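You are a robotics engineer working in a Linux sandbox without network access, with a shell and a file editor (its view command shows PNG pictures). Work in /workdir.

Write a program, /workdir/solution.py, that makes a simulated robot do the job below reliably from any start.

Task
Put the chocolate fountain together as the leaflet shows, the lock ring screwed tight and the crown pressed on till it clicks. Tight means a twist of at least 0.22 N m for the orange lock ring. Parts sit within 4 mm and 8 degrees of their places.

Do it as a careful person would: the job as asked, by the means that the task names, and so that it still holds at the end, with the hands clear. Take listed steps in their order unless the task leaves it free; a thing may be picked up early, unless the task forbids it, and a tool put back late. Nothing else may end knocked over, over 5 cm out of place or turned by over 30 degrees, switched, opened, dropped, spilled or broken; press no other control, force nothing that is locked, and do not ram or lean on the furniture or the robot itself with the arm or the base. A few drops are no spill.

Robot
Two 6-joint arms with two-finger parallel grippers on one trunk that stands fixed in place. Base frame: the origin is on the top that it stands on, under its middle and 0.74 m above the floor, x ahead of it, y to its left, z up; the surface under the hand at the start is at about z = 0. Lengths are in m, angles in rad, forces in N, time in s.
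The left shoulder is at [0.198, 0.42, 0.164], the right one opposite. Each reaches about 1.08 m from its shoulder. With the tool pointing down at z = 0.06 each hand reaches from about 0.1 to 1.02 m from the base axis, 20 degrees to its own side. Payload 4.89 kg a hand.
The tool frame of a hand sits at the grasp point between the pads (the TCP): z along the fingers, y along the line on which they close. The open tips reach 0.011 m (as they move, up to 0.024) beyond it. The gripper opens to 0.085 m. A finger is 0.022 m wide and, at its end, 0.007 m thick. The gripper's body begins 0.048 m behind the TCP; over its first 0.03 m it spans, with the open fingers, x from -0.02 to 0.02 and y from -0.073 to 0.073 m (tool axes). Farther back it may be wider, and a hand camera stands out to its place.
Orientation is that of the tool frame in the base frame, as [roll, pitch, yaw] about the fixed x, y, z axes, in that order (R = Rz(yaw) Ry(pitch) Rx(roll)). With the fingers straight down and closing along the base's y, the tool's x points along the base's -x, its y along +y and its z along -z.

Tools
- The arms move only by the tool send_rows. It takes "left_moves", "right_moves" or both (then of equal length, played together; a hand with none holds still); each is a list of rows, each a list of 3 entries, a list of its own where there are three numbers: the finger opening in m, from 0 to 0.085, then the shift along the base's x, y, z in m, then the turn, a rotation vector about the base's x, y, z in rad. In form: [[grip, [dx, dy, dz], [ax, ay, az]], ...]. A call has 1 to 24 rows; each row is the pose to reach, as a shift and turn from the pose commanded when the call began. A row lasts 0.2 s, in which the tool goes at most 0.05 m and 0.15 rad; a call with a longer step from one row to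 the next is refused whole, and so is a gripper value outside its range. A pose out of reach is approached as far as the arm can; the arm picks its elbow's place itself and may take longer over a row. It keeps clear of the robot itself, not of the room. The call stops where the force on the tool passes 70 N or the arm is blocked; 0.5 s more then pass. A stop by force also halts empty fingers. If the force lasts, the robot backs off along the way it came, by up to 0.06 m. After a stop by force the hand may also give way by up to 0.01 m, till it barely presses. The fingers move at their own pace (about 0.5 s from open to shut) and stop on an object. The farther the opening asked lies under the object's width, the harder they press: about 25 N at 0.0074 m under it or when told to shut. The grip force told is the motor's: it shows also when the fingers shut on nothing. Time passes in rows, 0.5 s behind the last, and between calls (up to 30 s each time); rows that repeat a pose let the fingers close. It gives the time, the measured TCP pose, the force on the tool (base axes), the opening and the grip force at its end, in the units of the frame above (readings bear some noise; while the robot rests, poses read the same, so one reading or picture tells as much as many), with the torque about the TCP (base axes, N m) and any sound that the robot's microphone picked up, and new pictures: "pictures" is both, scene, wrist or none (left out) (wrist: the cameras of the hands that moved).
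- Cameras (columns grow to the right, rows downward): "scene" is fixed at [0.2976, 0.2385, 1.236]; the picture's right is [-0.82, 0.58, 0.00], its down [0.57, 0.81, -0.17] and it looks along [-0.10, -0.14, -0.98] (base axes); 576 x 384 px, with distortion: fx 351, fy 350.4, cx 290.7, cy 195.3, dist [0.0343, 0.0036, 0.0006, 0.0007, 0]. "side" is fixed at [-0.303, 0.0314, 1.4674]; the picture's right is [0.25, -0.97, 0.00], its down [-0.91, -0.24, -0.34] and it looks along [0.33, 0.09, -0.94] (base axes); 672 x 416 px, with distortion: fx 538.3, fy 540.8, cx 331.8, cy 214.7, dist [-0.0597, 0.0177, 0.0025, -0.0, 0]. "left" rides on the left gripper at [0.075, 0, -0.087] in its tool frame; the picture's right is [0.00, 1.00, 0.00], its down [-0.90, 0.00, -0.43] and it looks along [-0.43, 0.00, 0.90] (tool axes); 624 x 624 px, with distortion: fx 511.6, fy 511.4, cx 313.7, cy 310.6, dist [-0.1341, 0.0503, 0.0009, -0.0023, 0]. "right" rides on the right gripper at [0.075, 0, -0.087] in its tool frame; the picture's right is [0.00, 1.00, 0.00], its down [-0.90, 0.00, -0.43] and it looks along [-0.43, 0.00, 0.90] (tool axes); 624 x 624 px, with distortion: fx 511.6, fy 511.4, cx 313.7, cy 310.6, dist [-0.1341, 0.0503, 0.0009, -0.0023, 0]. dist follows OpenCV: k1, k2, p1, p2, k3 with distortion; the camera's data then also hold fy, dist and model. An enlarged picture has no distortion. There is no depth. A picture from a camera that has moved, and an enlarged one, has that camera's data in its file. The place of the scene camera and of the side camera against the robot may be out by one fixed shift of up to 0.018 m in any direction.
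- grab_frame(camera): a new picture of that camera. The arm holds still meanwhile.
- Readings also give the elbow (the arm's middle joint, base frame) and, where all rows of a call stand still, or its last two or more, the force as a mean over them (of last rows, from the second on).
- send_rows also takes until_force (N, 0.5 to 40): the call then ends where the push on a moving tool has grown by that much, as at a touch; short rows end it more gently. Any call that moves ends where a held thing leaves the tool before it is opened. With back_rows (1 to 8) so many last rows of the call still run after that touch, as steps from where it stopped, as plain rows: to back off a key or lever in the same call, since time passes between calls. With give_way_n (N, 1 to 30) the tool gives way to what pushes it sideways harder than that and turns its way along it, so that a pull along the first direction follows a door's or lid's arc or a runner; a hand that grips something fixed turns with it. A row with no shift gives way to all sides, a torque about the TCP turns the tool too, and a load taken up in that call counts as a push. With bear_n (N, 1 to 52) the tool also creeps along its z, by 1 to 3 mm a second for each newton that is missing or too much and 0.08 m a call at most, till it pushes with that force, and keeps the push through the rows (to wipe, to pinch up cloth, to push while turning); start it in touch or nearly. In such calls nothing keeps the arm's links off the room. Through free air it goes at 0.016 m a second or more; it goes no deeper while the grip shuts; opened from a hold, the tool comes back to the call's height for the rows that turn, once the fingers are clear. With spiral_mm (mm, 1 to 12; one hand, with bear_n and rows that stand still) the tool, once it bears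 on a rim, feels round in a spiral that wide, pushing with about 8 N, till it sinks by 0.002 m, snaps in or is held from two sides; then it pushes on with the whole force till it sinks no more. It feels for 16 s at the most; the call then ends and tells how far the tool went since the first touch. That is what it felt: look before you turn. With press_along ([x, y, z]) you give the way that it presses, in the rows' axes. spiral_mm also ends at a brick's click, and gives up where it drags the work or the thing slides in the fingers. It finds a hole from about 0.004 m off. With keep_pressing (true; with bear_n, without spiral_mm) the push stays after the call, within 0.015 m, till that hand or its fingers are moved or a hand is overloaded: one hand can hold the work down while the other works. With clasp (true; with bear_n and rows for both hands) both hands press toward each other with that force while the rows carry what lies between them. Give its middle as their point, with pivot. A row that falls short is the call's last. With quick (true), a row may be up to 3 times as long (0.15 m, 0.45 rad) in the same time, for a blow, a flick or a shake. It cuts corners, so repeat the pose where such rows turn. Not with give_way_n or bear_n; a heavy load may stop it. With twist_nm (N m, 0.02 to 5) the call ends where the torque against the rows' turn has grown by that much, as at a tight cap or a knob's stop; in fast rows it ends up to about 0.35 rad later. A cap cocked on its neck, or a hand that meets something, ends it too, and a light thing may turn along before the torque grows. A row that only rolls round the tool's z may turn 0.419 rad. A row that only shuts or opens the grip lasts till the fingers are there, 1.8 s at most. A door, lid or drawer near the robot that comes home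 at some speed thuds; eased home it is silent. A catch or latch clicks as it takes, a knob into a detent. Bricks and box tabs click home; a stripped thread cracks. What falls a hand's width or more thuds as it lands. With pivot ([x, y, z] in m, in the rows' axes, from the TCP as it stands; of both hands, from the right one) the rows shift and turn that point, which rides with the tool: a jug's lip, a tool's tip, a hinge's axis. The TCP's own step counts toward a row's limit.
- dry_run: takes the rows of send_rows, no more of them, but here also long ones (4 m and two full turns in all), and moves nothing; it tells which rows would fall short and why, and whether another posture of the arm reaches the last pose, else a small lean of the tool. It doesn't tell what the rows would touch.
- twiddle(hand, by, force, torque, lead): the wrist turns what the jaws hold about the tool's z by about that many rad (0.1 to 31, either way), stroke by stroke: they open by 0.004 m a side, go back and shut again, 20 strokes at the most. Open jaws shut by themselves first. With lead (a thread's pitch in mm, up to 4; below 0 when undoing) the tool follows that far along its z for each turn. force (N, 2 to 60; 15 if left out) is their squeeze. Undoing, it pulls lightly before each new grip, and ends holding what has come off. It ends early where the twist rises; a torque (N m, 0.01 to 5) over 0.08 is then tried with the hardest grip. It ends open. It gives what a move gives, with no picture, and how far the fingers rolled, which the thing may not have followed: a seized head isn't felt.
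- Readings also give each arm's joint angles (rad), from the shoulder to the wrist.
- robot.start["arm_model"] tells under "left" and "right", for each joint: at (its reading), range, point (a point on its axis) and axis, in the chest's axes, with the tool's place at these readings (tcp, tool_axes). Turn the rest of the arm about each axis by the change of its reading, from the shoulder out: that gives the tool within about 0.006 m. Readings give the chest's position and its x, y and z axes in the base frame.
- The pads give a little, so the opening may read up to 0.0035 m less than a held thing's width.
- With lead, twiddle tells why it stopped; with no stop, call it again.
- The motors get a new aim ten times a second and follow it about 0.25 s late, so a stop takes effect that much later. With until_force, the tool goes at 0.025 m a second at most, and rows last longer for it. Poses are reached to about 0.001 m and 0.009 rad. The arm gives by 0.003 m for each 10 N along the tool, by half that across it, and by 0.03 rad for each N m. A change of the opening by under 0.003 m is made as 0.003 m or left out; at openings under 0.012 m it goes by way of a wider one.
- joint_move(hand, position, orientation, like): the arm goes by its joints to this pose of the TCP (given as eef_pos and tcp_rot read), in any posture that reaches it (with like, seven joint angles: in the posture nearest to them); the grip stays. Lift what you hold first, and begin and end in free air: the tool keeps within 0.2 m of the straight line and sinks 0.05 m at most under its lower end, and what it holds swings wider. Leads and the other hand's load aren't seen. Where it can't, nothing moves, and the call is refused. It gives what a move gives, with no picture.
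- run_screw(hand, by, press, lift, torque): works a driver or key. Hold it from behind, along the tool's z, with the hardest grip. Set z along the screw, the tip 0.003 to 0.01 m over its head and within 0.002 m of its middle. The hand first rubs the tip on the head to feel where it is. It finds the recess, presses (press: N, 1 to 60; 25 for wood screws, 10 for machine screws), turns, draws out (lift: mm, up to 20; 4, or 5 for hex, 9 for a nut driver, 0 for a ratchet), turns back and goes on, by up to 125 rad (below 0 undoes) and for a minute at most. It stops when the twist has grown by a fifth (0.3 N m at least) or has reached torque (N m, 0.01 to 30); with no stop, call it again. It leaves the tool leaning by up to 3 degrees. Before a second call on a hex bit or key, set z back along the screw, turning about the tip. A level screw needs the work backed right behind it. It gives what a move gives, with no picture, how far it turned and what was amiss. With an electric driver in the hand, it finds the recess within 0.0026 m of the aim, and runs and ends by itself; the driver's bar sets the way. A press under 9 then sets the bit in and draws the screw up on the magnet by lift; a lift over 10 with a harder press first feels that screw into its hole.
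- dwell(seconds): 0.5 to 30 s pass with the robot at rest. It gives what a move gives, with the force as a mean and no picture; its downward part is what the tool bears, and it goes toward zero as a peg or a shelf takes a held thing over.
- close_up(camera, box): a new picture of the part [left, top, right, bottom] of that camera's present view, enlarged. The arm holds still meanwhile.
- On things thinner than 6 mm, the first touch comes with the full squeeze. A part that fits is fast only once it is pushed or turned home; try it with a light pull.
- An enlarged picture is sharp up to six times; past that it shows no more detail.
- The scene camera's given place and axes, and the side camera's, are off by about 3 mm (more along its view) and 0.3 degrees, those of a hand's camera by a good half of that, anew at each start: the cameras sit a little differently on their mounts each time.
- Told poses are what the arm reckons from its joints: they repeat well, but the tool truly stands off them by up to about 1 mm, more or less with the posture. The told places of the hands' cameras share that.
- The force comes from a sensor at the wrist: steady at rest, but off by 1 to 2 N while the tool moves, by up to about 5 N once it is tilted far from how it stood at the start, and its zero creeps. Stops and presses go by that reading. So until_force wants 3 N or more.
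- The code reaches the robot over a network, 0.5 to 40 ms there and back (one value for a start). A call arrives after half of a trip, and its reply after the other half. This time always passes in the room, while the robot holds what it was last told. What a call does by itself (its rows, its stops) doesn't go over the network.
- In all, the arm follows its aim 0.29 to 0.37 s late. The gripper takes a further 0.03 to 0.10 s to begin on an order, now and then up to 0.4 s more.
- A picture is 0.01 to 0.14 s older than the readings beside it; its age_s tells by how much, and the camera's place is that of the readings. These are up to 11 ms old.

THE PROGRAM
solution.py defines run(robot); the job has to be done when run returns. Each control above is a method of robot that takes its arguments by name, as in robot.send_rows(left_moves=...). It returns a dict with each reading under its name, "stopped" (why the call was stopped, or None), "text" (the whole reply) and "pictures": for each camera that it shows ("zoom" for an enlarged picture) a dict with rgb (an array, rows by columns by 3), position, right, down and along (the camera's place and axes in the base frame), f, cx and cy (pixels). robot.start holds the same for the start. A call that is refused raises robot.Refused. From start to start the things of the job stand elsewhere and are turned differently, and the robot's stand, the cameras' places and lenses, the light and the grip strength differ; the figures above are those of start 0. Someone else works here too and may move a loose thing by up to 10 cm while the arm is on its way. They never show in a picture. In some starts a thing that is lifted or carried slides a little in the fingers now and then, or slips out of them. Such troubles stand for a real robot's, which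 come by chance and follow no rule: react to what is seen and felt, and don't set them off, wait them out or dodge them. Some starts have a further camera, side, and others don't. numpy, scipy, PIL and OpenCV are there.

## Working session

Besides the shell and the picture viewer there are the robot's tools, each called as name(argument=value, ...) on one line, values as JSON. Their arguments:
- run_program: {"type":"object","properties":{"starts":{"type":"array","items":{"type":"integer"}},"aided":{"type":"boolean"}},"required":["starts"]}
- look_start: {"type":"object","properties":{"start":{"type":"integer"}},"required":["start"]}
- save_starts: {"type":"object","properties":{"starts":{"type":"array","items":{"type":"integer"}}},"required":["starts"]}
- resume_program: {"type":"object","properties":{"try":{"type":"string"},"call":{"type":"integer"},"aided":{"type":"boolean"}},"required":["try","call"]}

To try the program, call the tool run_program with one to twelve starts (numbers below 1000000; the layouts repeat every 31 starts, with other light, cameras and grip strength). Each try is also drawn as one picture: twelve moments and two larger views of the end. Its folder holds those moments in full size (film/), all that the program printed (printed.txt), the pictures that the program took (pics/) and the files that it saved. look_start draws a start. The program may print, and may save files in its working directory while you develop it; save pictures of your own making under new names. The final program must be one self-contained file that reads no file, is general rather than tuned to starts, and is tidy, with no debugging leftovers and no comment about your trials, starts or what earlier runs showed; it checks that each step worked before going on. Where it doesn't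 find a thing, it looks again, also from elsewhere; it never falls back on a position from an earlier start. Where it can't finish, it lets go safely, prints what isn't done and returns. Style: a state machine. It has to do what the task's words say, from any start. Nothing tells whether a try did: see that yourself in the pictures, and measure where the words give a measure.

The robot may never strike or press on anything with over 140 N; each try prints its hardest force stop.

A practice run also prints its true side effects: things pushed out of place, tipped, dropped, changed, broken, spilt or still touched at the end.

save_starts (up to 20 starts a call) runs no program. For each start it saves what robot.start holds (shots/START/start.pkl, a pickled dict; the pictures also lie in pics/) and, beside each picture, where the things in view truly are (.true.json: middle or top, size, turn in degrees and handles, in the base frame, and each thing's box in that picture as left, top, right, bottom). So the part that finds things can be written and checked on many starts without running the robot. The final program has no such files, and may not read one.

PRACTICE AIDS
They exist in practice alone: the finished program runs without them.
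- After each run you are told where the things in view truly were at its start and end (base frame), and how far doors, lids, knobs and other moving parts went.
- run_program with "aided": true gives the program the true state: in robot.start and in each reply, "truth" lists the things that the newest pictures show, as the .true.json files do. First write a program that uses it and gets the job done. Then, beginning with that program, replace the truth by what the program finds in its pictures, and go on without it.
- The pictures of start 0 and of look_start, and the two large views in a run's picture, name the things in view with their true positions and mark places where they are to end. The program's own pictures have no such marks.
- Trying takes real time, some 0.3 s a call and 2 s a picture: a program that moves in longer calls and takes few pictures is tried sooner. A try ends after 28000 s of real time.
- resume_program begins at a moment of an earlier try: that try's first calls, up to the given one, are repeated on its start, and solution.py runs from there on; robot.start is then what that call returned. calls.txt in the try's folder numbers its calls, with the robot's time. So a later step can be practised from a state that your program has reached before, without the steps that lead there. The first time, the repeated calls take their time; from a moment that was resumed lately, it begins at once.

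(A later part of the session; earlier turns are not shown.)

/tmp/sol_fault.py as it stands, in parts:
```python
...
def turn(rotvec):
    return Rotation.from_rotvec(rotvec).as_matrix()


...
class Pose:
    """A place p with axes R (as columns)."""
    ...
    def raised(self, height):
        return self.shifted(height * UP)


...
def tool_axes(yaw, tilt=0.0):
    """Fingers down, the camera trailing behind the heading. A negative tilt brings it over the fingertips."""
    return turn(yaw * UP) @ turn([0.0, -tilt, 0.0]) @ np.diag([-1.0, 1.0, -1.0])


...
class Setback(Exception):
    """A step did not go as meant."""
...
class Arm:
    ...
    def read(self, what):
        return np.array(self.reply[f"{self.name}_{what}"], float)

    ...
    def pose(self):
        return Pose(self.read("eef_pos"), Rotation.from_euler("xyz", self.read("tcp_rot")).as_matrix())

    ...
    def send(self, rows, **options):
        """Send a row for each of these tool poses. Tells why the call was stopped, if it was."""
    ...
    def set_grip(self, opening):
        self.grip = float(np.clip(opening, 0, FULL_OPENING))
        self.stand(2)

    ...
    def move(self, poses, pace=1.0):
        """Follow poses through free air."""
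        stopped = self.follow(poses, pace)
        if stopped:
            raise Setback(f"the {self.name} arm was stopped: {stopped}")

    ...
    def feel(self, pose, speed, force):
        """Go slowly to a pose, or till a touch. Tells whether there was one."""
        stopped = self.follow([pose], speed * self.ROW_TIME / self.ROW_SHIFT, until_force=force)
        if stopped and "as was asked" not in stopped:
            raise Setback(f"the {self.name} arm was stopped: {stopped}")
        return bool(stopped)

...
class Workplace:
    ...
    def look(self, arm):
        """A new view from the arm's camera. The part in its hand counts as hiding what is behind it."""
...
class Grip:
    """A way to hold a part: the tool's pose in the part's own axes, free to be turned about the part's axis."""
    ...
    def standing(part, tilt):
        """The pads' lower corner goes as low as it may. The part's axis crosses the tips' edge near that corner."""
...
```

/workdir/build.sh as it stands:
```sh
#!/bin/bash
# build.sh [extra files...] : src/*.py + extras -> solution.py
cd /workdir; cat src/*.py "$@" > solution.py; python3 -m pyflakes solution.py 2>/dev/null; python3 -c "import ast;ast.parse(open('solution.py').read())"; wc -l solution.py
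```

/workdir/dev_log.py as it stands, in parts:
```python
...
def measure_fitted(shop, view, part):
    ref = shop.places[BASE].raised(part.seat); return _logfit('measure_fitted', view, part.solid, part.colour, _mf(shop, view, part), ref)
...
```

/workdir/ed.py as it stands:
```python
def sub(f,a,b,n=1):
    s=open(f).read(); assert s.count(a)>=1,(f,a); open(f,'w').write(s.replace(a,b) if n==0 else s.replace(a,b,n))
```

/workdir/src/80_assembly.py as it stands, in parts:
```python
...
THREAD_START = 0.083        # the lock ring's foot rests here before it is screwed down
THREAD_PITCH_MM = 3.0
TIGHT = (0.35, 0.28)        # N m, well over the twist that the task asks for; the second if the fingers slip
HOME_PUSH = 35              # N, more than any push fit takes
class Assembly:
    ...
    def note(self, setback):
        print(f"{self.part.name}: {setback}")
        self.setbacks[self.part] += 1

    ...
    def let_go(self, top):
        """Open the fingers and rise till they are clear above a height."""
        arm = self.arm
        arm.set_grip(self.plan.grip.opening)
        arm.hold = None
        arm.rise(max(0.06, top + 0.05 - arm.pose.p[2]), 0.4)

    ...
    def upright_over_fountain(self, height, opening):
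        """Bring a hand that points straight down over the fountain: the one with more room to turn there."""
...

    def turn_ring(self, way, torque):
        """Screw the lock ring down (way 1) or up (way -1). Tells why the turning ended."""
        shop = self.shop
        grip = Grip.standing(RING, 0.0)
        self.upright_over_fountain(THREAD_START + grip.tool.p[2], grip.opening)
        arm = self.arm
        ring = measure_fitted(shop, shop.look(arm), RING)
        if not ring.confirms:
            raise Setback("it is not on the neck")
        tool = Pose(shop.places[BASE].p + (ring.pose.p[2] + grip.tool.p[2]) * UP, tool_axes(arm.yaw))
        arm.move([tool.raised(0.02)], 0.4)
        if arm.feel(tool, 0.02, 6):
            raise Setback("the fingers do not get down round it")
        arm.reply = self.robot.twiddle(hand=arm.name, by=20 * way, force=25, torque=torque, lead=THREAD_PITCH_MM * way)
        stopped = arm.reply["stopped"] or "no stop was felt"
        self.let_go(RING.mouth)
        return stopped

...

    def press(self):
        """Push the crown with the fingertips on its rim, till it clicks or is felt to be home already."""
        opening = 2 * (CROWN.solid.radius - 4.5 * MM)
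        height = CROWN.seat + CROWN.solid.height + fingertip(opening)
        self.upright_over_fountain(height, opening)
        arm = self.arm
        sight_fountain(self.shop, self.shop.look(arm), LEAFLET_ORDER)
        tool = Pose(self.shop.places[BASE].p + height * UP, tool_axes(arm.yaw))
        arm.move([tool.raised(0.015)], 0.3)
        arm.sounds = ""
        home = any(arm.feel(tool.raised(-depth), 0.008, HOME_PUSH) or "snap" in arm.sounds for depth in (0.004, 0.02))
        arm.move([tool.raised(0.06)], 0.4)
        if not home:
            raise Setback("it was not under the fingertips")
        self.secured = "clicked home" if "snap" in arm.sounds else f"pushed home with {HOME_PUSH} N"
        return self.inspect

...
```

```bash
cd /workdir && cp -r src snap/src11 && python3 - <<'EOF'
from ed import sub
f='src/80_assembly.py'
s=open(f).read()
a=s.index('    def turn_ring(self, way, torque):'); b=s.index('    def press(self):')
new='''    def spin_ring(self, way, torque):
        """Reach round the lock ring and run it down its thread (way 1) or up (way -1), till it resists."""
        shop = self.shop
        grip = Grip.standing(RING, 0.0)
        self.upright_over_fountain(THREAD_START + grip.tool.p[2], grip.opening)
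        arm = self.arm
        ring = measure_fitted(shop, shop.look(arm), RING)
        if not ring.confirms:
            raise Setback("it is not on the neck")
        tool = Pose(shop.places[BASE].p + (ring.pose.p[2] + grip.tool.p[2]) * UP, tool_axes(arm.yaw))
        arm.move([tool.raised(0.02)], 0.4)
        if arm.feel(tool, 0.02, 6):
            raise Setback("the fingers do not get down round it")
        arm.reply = self.robot.twiddle(hand=arm.name, by=20 * way, force=15, torque=torque, lead=THREAD_PITCH_MM * way)

    def twist_ring(self):
        """Turn the ring on in small steps, bearing down so that the base stays put. Tells the twist that it holds."""
        arm = self.arm
        idle, twists = arm.read("moment")[2], [0.0]
        for opening in (RING.grip_width - 0.004, 0.0):
            arm.set_grip(opening)
            for _ in range(12):
                arm.send([Pose(arm.pose.p, turn(-0.02 * UP) @ arm.pose.R)], bear_n=8)
                twists.append(arm.read("moment")[2] - idle)
                if min(twists[-3:]) >= TIGHT:
                    return min(twists[-3:])
        return min(twists[-3:])

    def tighten(self):
        """Run the lock ring down, lightly at the first attempt, and twist it tight."""
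        self.spin_ring(1, TIGHT if self.jams["thread"] else 0.06)
        twist = self.twist_ring()
        self.let_go(RING.mouth)
        if twist < TIGHT:
            self.jams["thread"] += 1
            raise Setback(f"it holds a twist of only {twist:.2f} N m")
        self.secured = f"screwed tight with {twist:.2f} N m"
        return self.inspect

    def loosen(self):
        """Back off a ring that has gone tight above its seat, to start it anew."""
        self.note("it is tight above its seat")
        self.spin_ring(-1, 2.5 * TIGHT)
        self.let_go(RING.mouth)
        self.secured = None
        return self.inspect

'''
s=s[:a]+new+s[b:]
s=s.replace("TIGHT = (0.35, 0.28)        # N m, well over the twist that the task asks for; the second if the fingers slip","TIGHT = 0.32                # N m, well over the twist that the task asks for")
open(f,'w').write(s)
EOF
awk 'length>120{print FILENAME": "FNR}' src/*.py; ./build.sh dev_log.py
```

```text
2360 solution.py
```

run_program(starts=[25,640,6,628,631,641,28,17,638,2,11,14], aided=true)

```text
start 25: the program ran to its end; ended at 540 s after 198 calls; force stops 0; side effects: none; picture: runs/039_start25/film.png
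truly, at the start (base frame, m): fountain base middle [0.31, 0.128, 0.046], turned 80.0 degrees; fountain basin middle [0.288, 0.344, 0.016], turned -166.0 degrees; white auger middle [0.507, -0.035, 0.082], turned -63.0 degrees; fountain column middle [0.474, -0.114, 0.071], turned 3.0 degrees; large tier middle [0.234, -0.104, 0.018], turned 5.0 degrees; medium tier middle [0.372, -0.325, 0.017], turned 67.0 degrees; small tier middle [0.105, -0.256, 0.015], turned -155.0 degrees; orange lock ring middle [0.133, 0.231, 0.007], turned 7.0 degrees; purple crown middle [0.514, 0.442, 0.012], turned 59.0 degrees; drying block middle [0.49, -0.003, 0.015], turned -63.0 degrees; leaflet middle [0.708, 0.058, 0.133], turned -90.0 degrees; milk pan middle [0.68, -0.41, 0.049], turned -90.0 degrees
truly, at the end (base frame, m): fountain base middle [0.31, 0.128, 0.046], turned 80.0 degrees; fountain basin middle [0.31, 0.128, 0.071], turned 149.0 degrees; white auger middle [0.309, 0.128, 0.134], turned -62.0 degrees; fountain column middle [0.31, 0.129, 0.143], turned 18.0 degrees; large tier middle [0.31, 0.129, 0.121], turned 19.0 degrees; medium tier middle [0.31, 0.129, 0.155], turned 97.0 degrees; small tier middle [0.31, 0.129, 0.184], turned -154.0 degrees; orange lock ring middle [0.31, 0.128, 0.084], turned -1.0 degrees; purple crown middle [0.31, 0.129, 0.216], turned 15.0 degrees
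basin: fitted, +0.4 mm from its seat, leaning by 0.1 degrees
lock ring: screwed tight with 0.42 N m, -0.7 mm from its seat, leaning by 0.8 degrees
auger: fitted, +0.1 mm from its seat, leaning by 5.2 degrees
column: fitted, +0.4 mm from its seat, leaning by 0.3 degrees
large tier: fitted, +0.3 mm from its seat, leaning by 0.5 degrees
medium tier: fitted, +0.9 mm from its seat, leaning by 0.8 degrees
small tier: fitted, +1.3 mm from its seat, leaning by 0.7 degrees
crown: clicked home, +0.4 mm from its seat, leaning by 0.2 degrees
The fountain is put together.

start 640: the program ran to its end; ended at 555 s after 203 calls; force stops 0; side effects: none; picture: runs/039_start640/film.png
truly, at the start (base frame, m): fountain base middle [0.298, 0.054, 0.046], turned -37.0 degrees; fountain basin middle [0.276, 0.299, 0.016], turned 164.0 degrees; white auger middle [0.491, -0.076, 0.082], turned -85.0 degrees; fountain column middle [0.427, -0.191, 0.071], turned -57.0 degrees; large tier middle [0.276, -0.148, 0.018], turned -77.0 degrees; medium tier middle [0.399, -0.348, 0.017], turned 10.0 degrees; small tier middle [0.197, -0.291, 0.015], turned -85.0 degrees; orange lock ring middle [0.382, 0.502, 0.007], turned -43.0 degrees; purple crown middle [0.519, 0.205, 0.012], turned -148.0 degrees; leaflet middle [0.671, -0.078, 0.133], turned -96.0 degrees; drying block middle [0.487, -0.04, 0.015], turned -85.0 degrees; milk pan middle [0.68, -0.51, 0.049], turned -90.0 degrees
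truly, at the end (base frame, m): fountain base middle [0.297, 0.055, 0.046], turned -37.0 degrees; fountain basin middle [0.298, 0.055, 0.071], turned 119.0 degrees; white auger middle [0.297, 0.055, 0.134], turned -84.0 degrees; fountain column middle [0.297, 0.054, 0.143], turned -41.0 degrees; large tier middle [0.297, 0.054, 0.121], turned -62.0 degrees; medium tier middle [0.297, 0.054, 0.154], turned 25.0 degrees; small tier middle [0.297, 0.054, 0.184], turned -40.0 degrees; orange lock ring middle [0.297, 0.055, 0.084], turned -124.0 degrees; purple crown middle [0.297, 0.054, 0.216], turned -179.0 degrees
basin: fitted, +0.4 mm from its seat, leaning by 0.1 degrees
lock ring: screwed tight with 0.33 N m, -0.6 mm from its seat, leaning by 0.5 degrees
auger: fitted, -0.2 mm from its seat, leaning by 0.2 degrees
column: fitted, +0.3 mm from its seat, leaning by 0.2 degrees
large tier: fitted, +0.4 mm from its seat, leaning by 0.6 degrees
medium tier: fitted, +0.8 mm from its seat, leaning by 0.4 degrees
small tier: fitted, +0.5 mm from its seat, leaning by 0.5 degrees
crown: clicked home, +0.4 mm from its seat, leaning by 0.1 degrees
The fountain is put together.

start 6: the program ran to its end; ended at 555 s after 204 calls; force stops 0; side effects: none; picture: runs/039_start6/film.png
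truly, at the start (base frame, m): fountain base middle [0.355, 0.194, 0.046], turned -103.0 degrees; fountain basin middle [0.355, 0.503, 0.016], turned -137.0 degrees; white auger middle [0.465, -0.087, 0.082], turned -106.0 degrees; fountain column middle [0.49, -0.196, 0.071], turned -129.0 degrees; large tier middle [0.252, -0.013, 0.018], turned -62.0 degrees; medium tier middle [0.368, -0.231, 0.017], turned 168.0 degrees; small tier middle [0.126, -0.228, 0.015], turned -8.0 degrees; orange lock ring middle [0.129, 0.248, 0.007], turned 166.0 degrees; purple crown middle [0.491, 0.339, 0.012], turned -6.0 degrees; leaflet middle [0.657, 0.029, 0.133], turned -96.0 degrees; drying block middle [0.475, -0.052, 0.015], turned -106.0 degrees; milk pan middle [0.68, -0.41, 0.049], turned -90.0 degrees
truly, at the end (base frame, m): fountain base middle [0.355, 0.194, 0.046], turned -103.0 degrees; fountain basin middle [0.355, 0.193, 0.071], turned 162.0 degrees; white auger middle [0.355, 0.194, 0.134], turned -85.0 degrees; fountain column middle [0.355, 0.193, 0.143], turned -97.0 degrees; large tier middle [0.355, 0.193, 0.121], turned -32.0 degrees; medium tier middle [0.355, 0.193, 0.154], turned -147.0 degrees; small tier middle [0.355, 0.193, 0.184], turned 8.0 degrees; orange lock ring middle [0.355, 0.194, 0.084], turned 171.0 degrees; purple crown middle [0.355, 0.193, 0.216], turned -36.0 degrees
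basin: fitted, -0.6 mm from its seat, leaning by 0.3 degrees
lock ring: screwed tight with 0.38 N m, -1.1 mm from its seat, leaning by 0.9 degrees
auger: fitted, -1.4 mm from its seat, leaning by 0.6 degrees
column: fitted, -0.2 mm from its seat, leaning by 0.0 degrees
large tier: fitted, +0.1 mm from its seat, leaning by 1.2 degrees
medium tier: fitted, -0.2 mm from its seat, leaning by 0.2 degrees
small tier: fitted, +0.3 mm from its seat, leaning by 0.5 degrees
crown: clicked home, -0.3 mm from its seat, leaning by 0.3 degrees
The fountain is put together.

start 628: the program ran to its end; ended at 721 s after 220 calls; force stops 0; side effects: none; picture: runs/039_start628/film.png
truly, at the start (base frame, m): fountain base middle [0.407, 0.215, 0.046], turned -88.0 degrees; fountain basin middle [0.369, 0.45, 0.016], turned 16.0 degrees; white auger middle [0.404, -0.026, 0.082], turned -97.0 degrees; fountain column middle [0.501, -0.088, 0.071], turned 15.0 degrees; large tier middle [0.281, -0.038, 0.018], turned 3.0 degrees; medium tier middle [0.382, -0.301, 0.017], turned 133.0 degrees; small tier middle [0.116, -0.058, 0.015], turned -75.0 degrees; orange lock ring middle [0.179, 0.486, 0.007], turned 5.0 degrees; purple crown middle [0.234, 0.216, 0.012], turned 139.0 degrees; drying block middle [0.409, 0.01, 0.015], turned -97.0 degrees; milk pan middle [0.68, -0.36, 0.049], turned -90.0 degrees; leaflet middle [0.666, 0.233, 0.133], turned -82.0 degrees
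truly, at the end (base frame, m): fountain base middle [0.407, 0.215, 0.046], turned -88.0 degrees; fountain basin middle [0.407, 0.214, 0.071], turned -29.0 degrees; white auger middle [0.407, 0.215, 0.134], turned -60.0 degrees; fountain column middle [0.505, -0.086, 0.071], turned 49.0 degrees; large tier middle [0.281, -0.038, 0.018], turned 3.0 degrees; medium tier middle [0.382, -0.301, 0.017], turned 133.0 degrees; small tier middle [0.116, -0.058, 0.015], turned -75.0 degrees; orange lock ring middle [0.407, 0.215, 0.084], turned -77.0 degrees; purple crown middle [0.234, 0.216, 0.012], turned 139.0 degrees
basin: fitted, +0.7 mm from its seat, leaning by 0.1 degrees
lock ring: screwed tight with 0.37 N m, -0.7 mm from its seat, leaning by 0.7 degrees
auger: fitted, +0.2 mm from its seat, leaning by 0.2 degrees
column: it stuck 17 mm above its seat
column: it stuck 18 mm above its seat
column: it stuck 18 mm above its seat
column: it stuck 18 mm above its seat
column: it stuck 21 mm above its seat
column: it stuck 20 mm above its seat
column: it stuck 20 mm above its seat
column: it stuck 127 mm above its seat
column: it stuck 117 mm above its seat
column: it stuck 116 mm above its seat
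column: it stuck 116 mm above its seat
column: it stuck 115 mm above its seat
column: it stuck 114 mm above its seat
Not done: column, large tier, medium tier, small tier, crown

start 631: the program ran to its end; ended at 537 s after 204 calls; force stops 0; side effects: none; picture: runs/039_start631/film.png
truly, at the start (base frame, m): fountain base middle [0.351, -0.013, 0.046], turned -87.0 degrees; fountain basin middle [0.341, 0.212, 0.016], turned -107.0 degrees; white auger middle [0.375, -0.249, 0.082], turned -102.0 degrees; fountain column middle [0.502, -0.241, 0.071], turned -59.0 degrees; large tier middle [0.162, -0.179, 0.018], turned -111.0 degrees; medium tier middle [0.433, -0.414, 0.017], turned -145.0 degrees; small tier middle [0.236, -0.352, 0.015], turned -89.0 degrees; orange lock ring middle [0.006, 0.283, 0.007], turned 79.0 degrees; purple crown middle [0.121, 0.159, 0.012], turned 27.0 degrees; leaflet middle [0.614, 0.095, 0.133], turned -98.0 degrees; milk pan middle [0.63, -0.56, 0.049], turned -90.0 degrees; drying block middle [0.383, -0.214, 0.015], turned -102.0 degrees
truly, at the end (base frame, m): fountain base middle [0.35, -0.012, 0.046], turned -87.0 degrees; fountain basin middle [0.351, -0.012, 0.071], turned -121.0 degrees; white auger middle [0.35, -0.013, 0.134], turned -72.0 degrees; fountain column middle [0.35, -0.012, 0.143], turned -29.0 degrees; large tier middle [0.35, -0.012, 0.121], turned -112.0 degrees; medium tier middle [0.35, -0.012, 0.155], turned -86.0 degrees; small tier middle [0.35, -0.012, 0.184], turned -43.0 degrees; orange lock ring middle [0.35, -0.012, 0.084], turned 88.0 degrees; purple crown middle [0.35, -0.012, 0.216], turned 28.0 degrees; milk pan middle [0.63, -0.56, 0.049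], turned -90.0 degrees
basin: fitted, -0.1 mm from its seat, leaning by 0.1 degrees
lock ring: screwed tight with 0.33 N m, -0.1 mm from its seat, leaning by 0.4 degrees
auger: fitted, +2.1 mm from its seat, leaning by 0.4 degrees
column: fitted, -0.0 mm from its seat, leaning by 0.2 degrees
large tier: fitted, -0.3 mm from its seat, leaning by 0.6 degrees
medium tier: fitted, +0.2 mm from its seat, leaning by 0.9 degrees
small tier: fitted, +0.9 mm from its seat, leaning by 0.2 degrees
crown: clicked home, +0.6 mm from its seat, leaning by 0.3 degrees
The fountain is put together.

start 641: the program ran to its end; ended at 569 s after 220 calls; force stops 0; side effects: none; picture: runs/039_start641/film.png
truly, at the start (base frame, m): fountain base middle [0.452, 0.116, 0.046], turned -98.0 degrees; fountain basin middle [0.23, 0.246, 0.016], turned 117.0 degrees; white auger middle [0.458, -0.139, 0.082], turned -101.0 degrees; fountain column middle [0.471, -0.072, 0.077], turned -101.0 degrees; large tier middle [0.265, 0.009, 0.018], turned -88.0 degrees; medium tier middle [0.366, -0.3, 0.017], turned -48.0 degrees; small tier middle [0.215, -0.22, 0.015], turned 85.0 degrees; orange lock ring middle [0.369, 0.482, 0.007], turned -155.0 degrees; purple crown middle [0.498, 0.261, 0.012], turned -22.0 degrees; milk pan middle [0.68, -0.41, 0.049], turned -90.0 degrees; leaflet middle [0.709, 0.127, 0.133], turned -92.0 degrees; drying block middle [0.465, -0.104, 0.015], turned -101.0 degrees
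truly, at the end (base frame, m): fountain base middle [0.452, 0.116, 0.046], turned -99.0 degrees; fountain basin middle [0.452, 0.116, 0.071], turned 101.0 degrees; white auger middle [0.452, 0.116, 0.134], turned -86.0 degrees; fountain column middle [0.452, 0.116, 0.143], turned -87.0 degrees; large tier middle [0.452, 0.116, 0.121], turned -56.0 degrees; medium tier middle [0.452, 0.116, 0.154], turned -18.0 degrees; small tier middle [0.452, 0.116, 0.184], turned 100.0 degrees; orange lock ring middle [0.452, 0.116, 0.084], turned 136.0 degrees; purple crown middle [0.452, 0.116, 0.216], turned -21.0 degrees
basin: fitted, +0.1 mm from its seat, leaning by 0.1 degrees
lock ring: screwed tight with 0.41 N m, -0.6 mm from its seat, leaning by 0.7 degrees
auger: fitted, +2.8 mm from its seat, leaning by 1.4 degrees
column: fitted, +0.4 mm from its seat, leaning by 0.3 degrees
large tier: it is not where it was
large tier: the left arm was stopped: stopped in row 7 (left hand): the held thing left the tool; the commanded pose is now the measured one
large tier: fitted, +0.8 mm from its seat, leaning by 0.7 degrees
medium tier: fitted, +0.3 mm from its seat, leaning by 0.3 degrees
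small tier: fitted, +0.2 mm from its seat, leaning by 0.4 degrees
crown: clicked home, -0.4 mm from its seat, leaning by 0.1 degrees
The fountain is put together.

start 28: the program ran to its end; ended at 516 s after 198 calls; force stops 0; side effects: none; picture: runs/039_start28/film.png
truly, at the start (base frame, m): fountain base middle [0.372, 0.188, 0.046], turned 110.0 degrees; fountain basin middle [0.247, 0.511, 0.016], turned 94.0 degrees; white auger middle [0.431, -0.108, 0.082], turned -88.0 degrees; fountain column middle [0.525, -0.005, 0.071], turned 39.0 degrees; large tier middle [0.246, -0.025, 0.018], turned -119.0 degrees; medium tier middle [0.445, -0.244, 0.017], turned 131.0 degrees; small tier middle [0.224, -0.183, 0.015], turned -176.0 degrees; orange lock ring middle [0.202, 0.246, 0.007], turned -165.0 degrees; purple crown middle [0.515, 0.299, 0.012], turned -46.0 degrees; drying block middle [0.429, -0.072, 0.015], turned -88.0 degrees; leaflet middle [0.691, 0.211, 0.133], turned -84.0 degrees; milk pan middle [0.68, -0.41, 0.049], turned -90.0 degrees
truly, at the end (base frame, m): fountain base middle [0.372, 0.188, 0.046], turned 110.0 degrees; fountain basin middle [0.372, 0.188, 0.071], turned 20.0 degrees; white auger middle [0.371, 0.188, 0.134], turned -57.0 degrees; fountain column middle [0.372, 0.188, 0.143], turned 54.0 degrees; large tier middle [0.372, 0.188, 0.121], turned -90.0 degrees; medium tier middle [0.372, 0.188, 0.154], turned 162.0 degrees; small tier middle [0.372, 0.189, 0.184], turned -146.0 degrees; orange lock ring middle [0.372, 0.188, 0.084], turned -172.0 degrees; purple crown middle [0.372, 0.188, 0.216], turned -61.0 degrees
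basin: fitted, -0.6 mm from its seat, leaning by 0.0 degrees
lock ring: screwed tight with 0.32 N m, -1.5 mm from its seat, leaning by 0.7 degrees
auger: fitted, -0.0 mm from its seat, leaning by 0.4 degrees
column: fitted, -0.7 mm from its seat, leaning by 0.2 degrees
large tier: fitted, +0.2 mm from its seat, leaning by 0.4 degrees
medium tier: fitted, +0.3 mm from its seat, leaning by 0.1 degrees
small tier: fitted, +0.7 mm from its seat, leaning by 0.5 degrees
crown: clicked home, -0.4 mm from its seat, leaning by 0.4 degrees
The fountain is put together.

start 17: the program ran to its end; ended at 568 s after 218 calls; force stops 0; side effects: none; picture: runs/039_start17/film.png
truly, at the start (base frame, m): fountain base middle [0.378, 0.142, 0.046], turned 104.0 degrees; fountain basin middle [0.294, 0.385, 0.016], turned -13.0 degrees; white auger middle [0.442, -0.09, 0.082], turned -80.0 degrees; fountain column middle [0.514, -0.251, 0.071], turned -89.0 degrees; large tier middle [0.301, -0.072, 0.018], turned -89.0 degrees; medium tier middle [0.385, -0.278, 0.017], turned 6.0 degrees; small tier middle [0.164, -0.127, 0.015], turned -9.0 degrees; purple crown middle [0.357, 0.548, 0.012], turned 144.0 degrees; drying block middle [0.436, -0.055, 0.015], turned -80.0 degrees; leaflet middle [0.66, 0.183, 0.133], turned -75.0 degrees; milk pan middle [0.68, -0.41, 0.049], turned -90.0 degrees
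truly, at the end (base frame, m): fountain base middle [0.378, 0.143, 0.046], turned 105.0 degrees; fountain basin middle [0.378, 0.143, 0.071], turned -57.0 degrees; white auger middle [0.378, 0.143, 0.134], turned -64.0 degrees; fountain column middle [0.378, 0.143, 0.143], turned -59.0 degrees; large tier middle [0.378, 0.143, 0.121], turned -59.0 degrees; medium tier middle [0.378, 0.143, 0.154], turned 35.0 degrees; small tier middle [0.378, 0.143, 0.184], turned -11.0 degrees; orange lock ring middle [0.378, 0.143, 0.084], turned -87.0 degrees; purple crown middle [0.378, 0.143, 0.216], turned 69.0 degrees
basin: fitted, +0.1 mm from its seat, leaning by 0.2 degrees
lock ring: it stuck 6 mm above its seat
lock ring: screwed tight with 0.42 N m, -0.4 mm from its seat, leaning by 1.0 degrees
auger: fitted, -0.9 mm from its seat, leaning by 6.2 degrees
column: fitted, +0.1 mm from its seat, leaning by 0.1 degrees
large tier: fitted, +0.3 mm from its seat, leaning by 0.9 degrees
medium tier: fitted, +0.6 mm from its seat, leaning by 0.6 degrees
small tier: it is not where it was
small tier: fitted, +0.8 mm from its seat, leaning by 0.7 degrees
crown: clicked home, +0.1 mm from its seat, leaning by 0.5 degrees
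The fountain is put together.

start 638: the program ran to its end; ended at 612 s after 233 calls; force stops 0; side effects: none; picture: runs/039_start638/film.png
truly, at the start (base frame, m): fountain base middle [0.332, 0.053, 0.046], turned -79.0 degrees; fountain basin middle [0.478, 0.297, 0.016], turned 135.0 degrees; white auger middle [0.483, -0.272, 0.082], turned -79.0 degrees; fountain column middle [0.543, -0.385, 0.019], turned -153.0 degrees; large tier middle [0.327, -0.142, 0.018], turned -101.0 degrees; medium tier middle [0.503, -0.473, 0.017], turned 123.0 degrees; small tier middle [0.118, -0.236, 0.015], turned 81.0 degrees; orange lock ring middle [0.155, 0.089, 0.007], turned 62.0 degrees; purple crown middle [0.148, 0.263, 0.012], turned 150.0 degrees; drying block middle [0.476, -0.236, 0.015], turned -79.0 degrees; leaflet middle [0.671, -0.137, 0.133], turned -85.0 degrees; milk pan middle [0.68, -0.61, 0.049], turned -90.0 degrees
truly, at the end (base frame, m): fountain base middle [0.332, 0.054, 0.046], turned -80.0 degrees; fountain basin middle [0.332, 0.054, 0.071], turned 93.0 degrees; white auger middle [0.332, 0.054, 0.134], turned -34.0 degrees; fountain column middle [0.332, 0.054, 0.143], turned -167.0 degrees; large tier middle [0.332, 0.054, 0.121], turned -101.0 degrees; medium tier middle [0.332, 0.054, 0.154], turned -162.0 degrees; small tier middle [0.332, 0.055, 0.184], turned 77.0 degrees; orange lock ring middle [0.332, 0.054, 0.084], turned 78.0 degrees; purple crown middle [0.332, 0.054, 0.216], turned 135.0 degrees
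basin: fitted, +0.6 mm from its seat, leaning by 0.1 degrees
lock ring: screwed tight with 0.36 N m, +0.4 mm from its seat, leaning by 0.5 degrees
auger: fitted, -0.0 mm from its seat, leaning by 5.7 degrees
column: fitted, +0.5 mm from its seat, leaning by 0.1 degrees
large tier: fitted, +1.0 mm from its seat, leaning by 0.4 degrees
medium tier: fitted, +1.6 mm from its seat, leaning by 0.3 degrees
small tier: fitted, +1.3 mm from its seat, leaning by 0.3 degrees
crown: clicked home, +0.5 mm from its seat, leaning by 0.3 degrees
The fountain is put together.

start 2: the program ran to its end; ended at 552 s after 203 calls; force stops 0; side effects: none; picture: runs/039_start2/film.png
truly, at the start (base frame, m): fountain base middle [0.283, 0.055, 0.046], turned -95.0 degrees; fountain basin middle [0.053, 0.217, 0.016], turned 127.0 degrees; white auger middle [0.388, -0.153, 0.082], turned -98.0 degrees; fountain column middle [0.399, 0.235, 0.071], turned 121.0 degrees; large tier middle [0.233, -0.141, 0.018], turned -94.0 degrees; medium tier middle [0.458, -0.318, 0.017], turned -31.0 degrees; small tier middle [0.253, -0.344, 0.015], turned 18.0 degrees; orange lock ring middle [0.327, 0.351, 0.007], turned -168.0 degrees; purple crown middle [0.389, 0.549, 0.012], turned 147.0 degrees; milk pan middle [0.63, -0.46, 0.049], turned -90.0 degrees; leaflet middle [0.588, 0.14, 0.133], turned -79.0 degrees; drying block middle [0.393, -0.118, 0.015], turned -98.0 degrees
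truly, at the end (base frame, m): fountain base middle [0.283, 0.056, 0.046], turned -95.0 degrees; fountain basin middle [0.283, 0.056, 0.071], turned 141.0 degrees; white auger middle [0.283, 0.056, 0.134], turned -84.0 degrees; fountain column middle [0.283, 0.056, 0.143], turned 91.0 degrees; large tier middle [0.283, 0.056, 0.121], turned -79.0 degrees; medium tier middle [0.283, 0.056, 0.154], turned -16.0 degrees; small tier middle [0.283, 0.056, 0.184], turned 79.0 degrees; orange lock ring middle [0.283, 0.056, 0.084], turned 125.0 degrees; purple crown middle [0.283, 0.056, 0.216], turned 59.0 degrees
basin: fitted, +0.4 mm from its seat, leaning by 0.0 degrees
lock ring: screwed tight with 0.34 N m, -0.2 mm from its seat, leaning by 0.6 degrees
auger: fitted, -1.5 mm from its seat, leaning by 5.7 degrees
column: fitted, -0.4 mm from its seat, leaning by 0.3 degrees
large tier: fitted, +0.8 mm from its seat, leaning by 0.3 degrees
medium tier: fitted, +0.6 mm from its seat, leaning by 0.5 degrees
small tier: fitted, +0.9 mm from its seat, leaning by 0.5 degrees
crown: clicked home, +0.7 mm from its seat, leaning by 0.1 degrees
The fountain is put together.

start 11: the program ran to its end; ended at 639 s after 229 calls; force stops 0; side effects: none; picture: runs/039_start11/film.png
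truly, at the start (base frame, m): fountain base middle [0.351, -0.013, 0.046], turned -87.0 degrees; fountain basin middle [0.341, 0.212, 0.016], turned -107.0 degrees; white auger middle [0.375, -0.249, 0.082], turned -102.0 degrees; fountain column middle [0.502, -0.241, 0.071], turned -59.0 degrees; large tier middle [0.162, -0.179, 0.018], turned -111.0 degrees; medium tier middle [0.433, -0.414, 0.017], turned -145.0 degrees; small tier middle [0.236, -0.352, 0.015], turned -89.0 degrees; orange lock ring middle [0.006, 0.283, 0.007], turned 79.0 degrees; purple crown middle [0.121, 0.159, 0.012], turned 27.0 degrees; leaflet middle [0.614, 0.095, 0.133], turned -98.0 degrees; milk pan middle [0.63, -0.56, 0.049], turned -90.0 degrees; drying block middle [0.383, -0.214, 0.015], turned -102.0 degrees
truly, at the end (base frame, m): fountain base middle [0.35, -0.012, 0.046], turned -87.0 degrees; fountain basin middle [0.35, -0.012, 0.071], turned -122.0 degrees; white auger middle [0.35, -0.012, 0.134], turned -72.0 degrees; fountain column middle [0.35, -0.012, 0.143], turned -29.0 degrees; large tier middle [0.35, -0.012, 0.121], turned -111.0 degrees; medium tier middle [0.35, -0.012, 0.155], turned -85.0 degrees; small tier middle [0.35, -0.012, 0.184], turned -44.0 degrees; orange lock ring middle [0.35, -0.012, 0.084], turned 103.0 degrees; purple crown middle [0.35, -0.012, 0.216], turned 27.0 degrees; milk pan middle [0.63, -0.56, 0.049], turned -90.0 degrees
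basin: the fingers met something on their way down
basin: it is not where it was
basin: fitted, -0.1 mm from its seat, leaning by 0.1 degrees
lock ring: the left arm fell short of its aim
lock ring: screwed tight with 0.32 N m, -0.0 mm from its seat, leaning by 0.8 degrees
auger: fitted, -0.8 mm from its seat, leaning by 5.6 degrees
column: fitted, -0.4 mm from its seat, leaning by 0.2 degrees
large tier: fitted, +0.6 mm from its seat, leaning by 0.6 degrees
medium tier: fitted, +0.6 mm from its seat, leaning by 0.3 degrees
small tier: fitted, +1.2 mm from its seat, leaning by 0.6 degrees
crown: clicked home, +0.1 mm from its seat, leaning by 0.6 degrees
The fountain is put together.

start 14: the program ran to its end; ended at 537 s after 194 calls; force stops 0; side effects: none; picture: runs/039_start14/film.png
truly, at the start (base frame, m): fountain base middle [0.435, 0.201, 0.046], turned -170.0 degrees; fountain basin middle [0.197, 0.206, 0.016], turned -81.0 degrees; white auger middle [0.456, -0.132, 0.082], turned -109.0 degrees; fountain column middle [0.178, 0.065, 0.071], turned 103.0 degrees; large tier middle [0.295, -0.021, 0.018], turned -90.0 degrees; medium tier middle [0.403, -0.27, 0.017], turned -17.0 degrees; small tier middle [0.158, -0.21, 0.015], turned 12.0 degrees; orange lock ring middle [0.317, 0.432, 0.007], turned 21.0 degrees; purple crown middle [0.442, 0.398, 0.012], turned 39.0 degrees; leaflet middle [0.679, 0.03, 0.133], turned -96.0 degrees; drying block middle [0.468, -0.098, 0.015], turned -109.0 degrees; milk pan middle [0.68, -0.41, 0.049], turned -90.0 degrees
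truly, at the end (base frame, m): fountain base middle [0.434, 0.201, 0.046], turned -170.0 degrees; fountain basin middle [0.434, 0.201, 0.071], turned -65.0 degrees; white auger middle [0.434, 0.201, 0.134], turned -79.0 degrees; fountain column middle [0.434, 0.2, 0.143], turned 147.0 degrees; large tier middle [0.434, 0.2, 0.121], turned -60.0 degrees; medium tier middle [0.434, 0.2, 0.154], turned 28.0 degrees; small tier middle [0.434, 0.2, 0.184], turned 27.0 degrees; orange lock ring middle [0.434, 0.201, 0.084], turned -31.0 degrees; purple crown middle [0.434, 0.2, 0.216], turned 8.0 degrees
basin: fitted, +0.5 mm from its seat, leaning by 0.2 degrees
lock ring: screwed tight with 0.37 N m, +0.2 mm from its seat, leaning by 0.8 degrees
auger: fitted, -0.5 mm from its seat, leaning by 0.2 degrees
column: fitted, +0.4 mm from its seat, leaning by 0.1 degrees
large tier: fitted, +0.5 mm from its seat, leaning by 0.4 degrees
medium tier: fitted, +1.4 mm from its seat, leaning by 0.2 degrees
small tier: fitted, +0.9 mm from its seat, leaning by 0.5 degrees
crown: clicked home, +1.0 mm from its seat, leaning by 0.4 degrees
The fountain is put together.
```

```bash
cd /workdir && for s in 25 640 6 628 631 641 28 17 638 2 11 14; do echo -n "$s: "; grep "bear_n': 8" runs/039_start$s/log.txt | grep -v spiral | sed -E 's/.*-> \[[-0-9.]+,[-0-9.]+,([0-9.]+)\].*M\[[-0-9.]+,[-0-9.]+,([-0-9.]+)\].*g([0-9.]+).*/\2(\1,\3)/' | tr '\n' ' '; echo; done; sed -n '/== approach auger/,/== recover column/p' runs/039_start628/log.txt | cut -c1-260
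```

```text
25: 0.13(99.4,17.9) 0.3(99.4,17.2) 0.41(99.3,17.9) 0.48(99.3,18.2) 0.48(99.2,17.5) 
640: 0.2(100.7,17.8) 0.2(100.4,17.4) 0.2(100.1,17.8) 0.17(99.8,17.1) 0.14(99.4,16.7) 0.12(99.0,15.9) 0.12(98.7,17.1) 0.18(98.5,16.4) 0.3(98.4,17.5) 0.37(98.4,16.9) 0.42(98.3,17.7) 0.33(98.2,17.2) 
6: 0.31(99.4,18.1) 0.32(99.4,17.7) 0.39(99.2,18.3) 0.44(99.1,17.5) 0.5(99.0,18.2) 
628: 0.21(100.4,18.0) 0.32(100.4,17.1) 0.38(100.4,18.1) 0.38(100.3,17.8) 0.43(100.0,18.5) 
631: 0.08(99.0,18.6) 0.11(98.9,18.4) 0.07(98.6,18.9) 0.13(98.4,17.4) 0.22(98.3,17.3) 0.3(98.3,17.7) 0.31(98.2,17.3) 0.37(98.1,17.7) 0.33(97.8,17.7) 0.45(97.7,17.8) 
641: 0.18(98.7,17.9) 0.25(98.7,18.0) 0.3(98.6,18.0) 0.34(98.5,18.1) 0.25(98.4,17.7) 0.44(98.2,17.6) 0.5(98.0,18.0) 0.41(97.7,18.9) 
28: 0.09(98.2,18.8) 0.12(98.1,18.0) 0.23(98.0,18.6) 0.23(97.9,17.6) 0.32(97.9,17.7) 0.3(97.6,18.1) 0.39(97.6,17.5) 
17: 0.12(100.0,17.5) 0.17(99.7,17.3) -0.04(99.5,18.0) 0.25(99.5,18.0) 0.32(99.4,17.9) 0.37(99.4,17.9) 0.2(99.3,17.3) 0.43(98.9,17.5) 0.51(98.8,18.2) 0.54(98.8,17.3) 
638: 0.22(101.7,18.9) 0.22(101.7,18.2) 0.3(101.6,18.4) 0.37(101.6,17.7) 0.44(101.5,18.8) 0.5(101.4,17.7) 
2: 0.05(100.0,20.1) 0.04(99.7,19.6) 0.11(99.7,19.7) 0.17(99.6,18.9) 0.25(99.4,19.5) 0.3(99.3,19.1) 0.34(99.2,19.1) 0.4(99.1,19.2) 0.45(99.0,19.2) 
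11: 0.19(101.1,21.2) 0.31(101.1,20.0) 0.36(101.1,19.8) 0.37(101.0,20.3) 
14: 0.38(100.0,18.9) 0.46(100.0,18.6) 0.5(100.0,18.6) 
== approach auger t=283.2 call=81 cpu=55 left tilt 9 gap 0.012 at [ 0.399 -0.023  0.165] spot None
  82 t=287.1  l9 [34,[69.7,-236.2,15.3]]  -> [399.0,-23.3,249.5] [3.142,0.157,2.878] F[-0.1,-0.5,0.4] M[0.08,0.01,0.02] w0.0336 g0.1  
  83 t=287.9  l1 [34,[0.0,0.0,0.0]] {'pictures': 'wrist'} -> [399.1,-22.9,249.7] [-3.14,0.159,2.88] F[-0.4,-0.5,0.4] M[0.09,-0.03,0.02] w0.0336 g0.1  
   fit#22 locate_resting auger e=0.84 c=1.00 d=0.39 p=[405.4 -26.5   6. ] moved=[ 2.5 -2.4  0. ] lean=0.3 true_err [ 1.1 -0.4 -0.7] tilt 0
== reach auger t=287.9 call=83 cpu=56 
  84 t=289.9  l5 [34,[1.9,-2.4,-53.0]]  -> [401.8,-25.8,196.4] [-3.14,0.159,2.88] F[-0.2,-0.7,-0.7] M[0.11,-0.05,0.01] w0.0336 g0.1  
  85 t=292.3  l9 [34,[-0.8,0.5,-31.7]] {'until_force': 5} -> [400.9,-25.0,164.2] [3.14,0.166,2.878] F[-0.1,-1.0,1.0] M[0.16,0.02,0.03] w0.0336 g0.0  
  86 t=293.2  l1 [34,[0.0,0.0,0.0]] {'pictures': 'wrist'} -> [400.8,-24.9,164.2] [3.14,0.166,2.878] F[0.1,-0.9,1.0] M[0.16,0.05,0.03] w0.0336 g0.1  
   fit#23 locate_resting auger e=0.73 c=0.89 d=0.32 p=[404.7 -26.3   6. ] moved=[-0.8  0.2 -0. ] lean=0.0 true_err [ 0.7 -0.3 -0.8] tilt 0
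== grasp auger t=293.2 call=86 cpu=56 
  87 t=294.9  l2 [0,[0.0,0.0,0.0]]  -> [400.8,-24.9,164.3] [3.14,0.166,2.878] F[-0.2,-0.6,1.2] M[0.08,0.01,0.03] w0.0099 g39.7  
  88 t=296.9  l7 [0,[0.0,0.0,35.0]]  -> [400.7,-24.6,199.5] [3.14,0.166,2.878] F[-0.8,-0.5,-0.3] M[0.08,-0.12,0.01] w0.0099 g40.0  
  89 t=298.6  l5 [0,[0.1,-0.3,49.8]]  -> [400.5,-25.2,249.3] [3.14,0.166,2.878] F[0.0,-0.9,-0.3] M[0.16,0.02,0.01] w0.0099 g40.0  
== carry auger t=298.6 call=89 cpu=56 
  90 t=301.6  l11 [0,[4.5,197.5,21.0]]  -> [405.3,172.4,270.5] [-3.14,0.159,-2.878] F[-1.5,-1.0,0.1] M[0.17,-0.19,0.03] w0.0099 g39.6  
== align auger t=301.6 call=90 cpu=56 
  91 t=302.5  l1 [0,[0.0,0.0,0.0]] {'pictures': 'wrist'} -> [405.2,172.4,270.6] [-3.14,0.159,-2.878] F[-1.3,-0.9,-0.2] M[0.16,-0.17,0.02] w0.0099 g40.2  
   fit#24 measure_hold auger e=0.85 c=0.32 d=0.49 p=[408.6 173.  112.1] moved=[ 0.5  0.1 -0.2] lean=0.3 true_err [ 0.2  0.1 -0.7] tilt 1
   fit#25 match_fountain fountain e=0.82 c=0.93 d=0.22 p=[407.1 214.   -0. ] moved=[ 0.1 -0.2 -0. ] lean=0.0 true_err [ 0.1 -1.  -0. ] tilt 0
== insert auger t=302.5 call=91 cpu=57 
  92 t=305.1  l7 [0,[-0.7,40.9,-12.1]]  -> [404.4,213.4,258.1] [-3.14,0.148,-2.878] F[-0.5,-0.4,0.2] M[0.08,-0.08,0.0] w0.0099 g40.0  
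  93 t=308.1  l12 [0,[0.1,-0.1,-36.6]] {'until_force': 5} -> [405.1,212.8,221.7] [3.14,0.157,-2.88] F[-0.7,0.0,0.5] M[0.2,0.0,0.01] w0.0099 g39.5  
  94 t=310.4  l8 [0,[-0.6,0.5,-6.4]] {'until_force': 4} -> [404.4,213.5,216.2] [-3.14,0.157,-2.878] F[-0.4,-0.8,2.0] M[0.14,-0.01,0.04] w0.0099 g40.1  
  95 t=311.6  l2 [34,[0.0,0.0,0.0]]  -> [404.6,213.6,215.4] [-3.14,0.157,-2.878] F[-0.7,-0.8,-0.1] M[0.13,-0.1,0.02] w0.0344 g0.1  
  96 t=313.5  l6 [34,[0.0,0.0,60.0]]  -> [403.9,213.4,275.5] [-3.138,0.157,-2.878] F[-0.6,-1.1,0.2] M[0.18,-0.08,0.01] w0.0344 g0.0  
== inspect auger t=313.5 call=96 cpu=57 
  97 t=315.6  l7 [34,[-74.6,-0.7,21.5]]  -> [329.3,213.5,297.3] [3.136,0.578,-3.138] F[-0.8,-1.0,-0.3] M[0.17,-0.14,0.05] w0.0344 g0.0  
  98 t=316.4  l1 [34,[0.0,0.0,0.0]] {'pictures': 'wrist'} -> [329.4,213.5,297.1] [3.136,0.576,-3.138] F[-0.9,-1.5,0.0] M[0.23,-0.13,0.09] w0.0344 g0.0  
   fit#26 match_fountain fountain e=0.77 c=0.49 d=0.27 p=[406.9 214.3   0.1] moved=[-0.1  0.3  0.1] lean=0.0 true_err [-0.1 -0.7  0.1] tilt 0
   fit#27 measure_fitted auger e=0.61 c=0.29 d=1.01 p=[406.7 213.9  58.2] moved=[-0.3 -0.1  0.2] lean=0.2 true_err [-0.5  0.1 -0.6] tilt 0
PRINT auger: fitted, +0.2 mm from its seat, leaning by 0.2 degrees
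== choose auger t=316.4 call=98 cpu=59 
== approach column t=316.4 call=98 cpu=60 left tilt 9 gap 0.012 at [ 0.496 -0.085  0.137] spot None
  99 t=322.4  l13 [48,[166.5,-298.4,-74.7]]  -> [496.2,-85.8,222.5] [-3.14,0.157,2.878] F[-0.1,-0.4,0.1] M[0.07,-0.01,0.02] w0.0472 g0.1  
  100 t=323.2  l1 [48,[0.0,0.0,0.0]] {'pictures': 'wrist'} -> [496.2,-85.9,222.4] [-3.14,0.159,2.877] F[-0.2,-0.5,0.4] M[0.08,-0.01,0.02] w0.0472 g0.1  
   fit#28 locate_resting column e=0.84 c=0.48 d=0.22 p=[501.3 -88.1   0. ] moved=[ 1.8 -2.3  0. ] lean=0.0 true_err [ 0.3 -0.1  0. ] tilt 0
== reach column t=323.2 call=100 cpu=60 
  101 t=325.1  l5 [48,[1.5,-1.2,-53.0]]  -> [497.4,-86.8,168.8] [-3.14,0.157,2.877] F[-0.1,-0.8,0.6] M[0.15,0.02,0.02] w0.0472 g0.0  
  102 t=327.6  l9 [48,[0.3,-0.3,-31.4]] {'until_force': 5} -> [497.5,-86.8,137.5] [-3.14,0.157,2.887] F[-0.4,-0.4,0.5] M[0.08,-0.03,0.02] w0.0472 g0.1  
  103 t=328.4  l1 [48,[0.0,0.0,0.0]] {'pictures': 'wrist'} -> [497.4,-86.8,137.7] [-3.14,0.157,2.887] F[-0.6,-0.4,0.7] M[0.09,-0.05,0.02] w0.0472 g0.0  
   fit#29 locate_resting column e=0.80 c=0.43 d=0.15 p=[501.  -87.9   0.2] moved=[-0.4  0.2  0.2] lean=0.0 true_err [-0.   0.1  0.2] tilt 0
== grasp column t=328.4 call=103 cpu=60 
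  104 t=330.2  l2 [0,[0.0,0.0,0.0]]  -> [497.4,-86.7,137.9] [-3.142,0.157,2.887] F[-1.0,0.3,1.2] M[0.07,-0.1,0.01] w0.0237 g39.4  
  105 t=332.2  l7 [0,[0.0,0.0,35.0]]  -> [497.7,-87.1,172.8] [-3.14,0.157,2.887] F[0.1,-0.7,-1.3] M[0.12,0.03,0.01] w0.0237 g40.0  
  106 t=333.9  l5 [0,[-0.3,0.4,50.1]]  -> [497.3,-86.7,222.7] [-3.14,0.157,2.887] F[0.1,-0.5,-1.3] M[0.08,0.02,0.0] w0.0237 g39.9  
== carry column t=333.9 call=106 cpu=60 
  107 t=337.3  l13 [0,[-74.7,305.2,144.0]]  -> [422.6,218.4,366.6] [3.14,0.155,-2.883] F[0.0,-0.3,-0.9] M[0.05,0.01,0.01] w0.0232 g40.0  
== align column t=337.3 call=107 cpu=61 
  108 t=338.2  l1 [0,[0.0,0.0,0.0]] {'pictures': 'wrist'} -> [422.8,218.7,366.9] [3.14,0.155,-2.883] F[-0.1,0.2,-0.8] M[-0.01,0.0,-0.01] w0.0232 g39.2  
   fit#30 measure_hold column e=0.31 c=-0.21 d=0.33 p=[425.9 219.7 228.6] moved=[-0.2 -0.1 -0.6] lean=0.1 true_err [-0.   0.6 15.6] tilt 0
   fit#31 match_fountain fountain e=0.88 c=0.88 d=0.31 p=[407.2 214.    0.2] moved=[ 0.3 -0.3  0.2] lean=0.0 true_err [ 0.2 -1.   0.2] tilt 0
== insert column t=338.2 call=108 cpu=61 
  109 t=340.5  l5 [0,[-19.6,-5.3,-12.2]]  -> [403.4,213.4,354.8] [3.14,0.153,-2.883] F[-0.1,-0.5,-0.9] M[0.1,0.02,0.03] w0.0232 g39.9  
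  110 t=342.8  l8 [0,[-0.2,-0.0,-20.1]] {'until_force': 5} -> [403.0,213.3,334.4] [-3.141,0.162,-2.883] F[-1.0,-1.3,-0.7] M[0.19,-0.11,0.03] w0.0232 g39.2  
  111 t=345.4  l9 [0,[0.6,-0.3,-27.7]] {'until_force': 5} -> [403.7,213.2,306.8] [3.14,0.155,-2.884] F[-0.3,-1.3,-1.3] M[0.21,-0.02,0.03] w0.0232 g39.9  
  112 t=348.9  l14 [0,[-0.0,-0.1,-46.0]] {'until_force': 5} -> [403.7,212.8,260.8] [3.14,0.154,-2.884] F[-0.5,-1.2,-1.2] M[0.2,-0.07,0.03] w0.0232 g39.7  
  113 t=351.9  l14 [0,[-0.1,0.2,-46.1]] {'until_force': 5} -> [404.1,212.6,226.3] [3.14,0.164,-2.885] F[-0.4,-0.4,1.1] M[0.12,-0.02,0.02] w0.0232 g39.8 stopped in row 13 (left hand): the force on the tool changed by as much as was asked; the commanded pose now
PRINT column: it stuck 17 mm above its seat
== recover column t=351.9 call=113 cpu=61 
```

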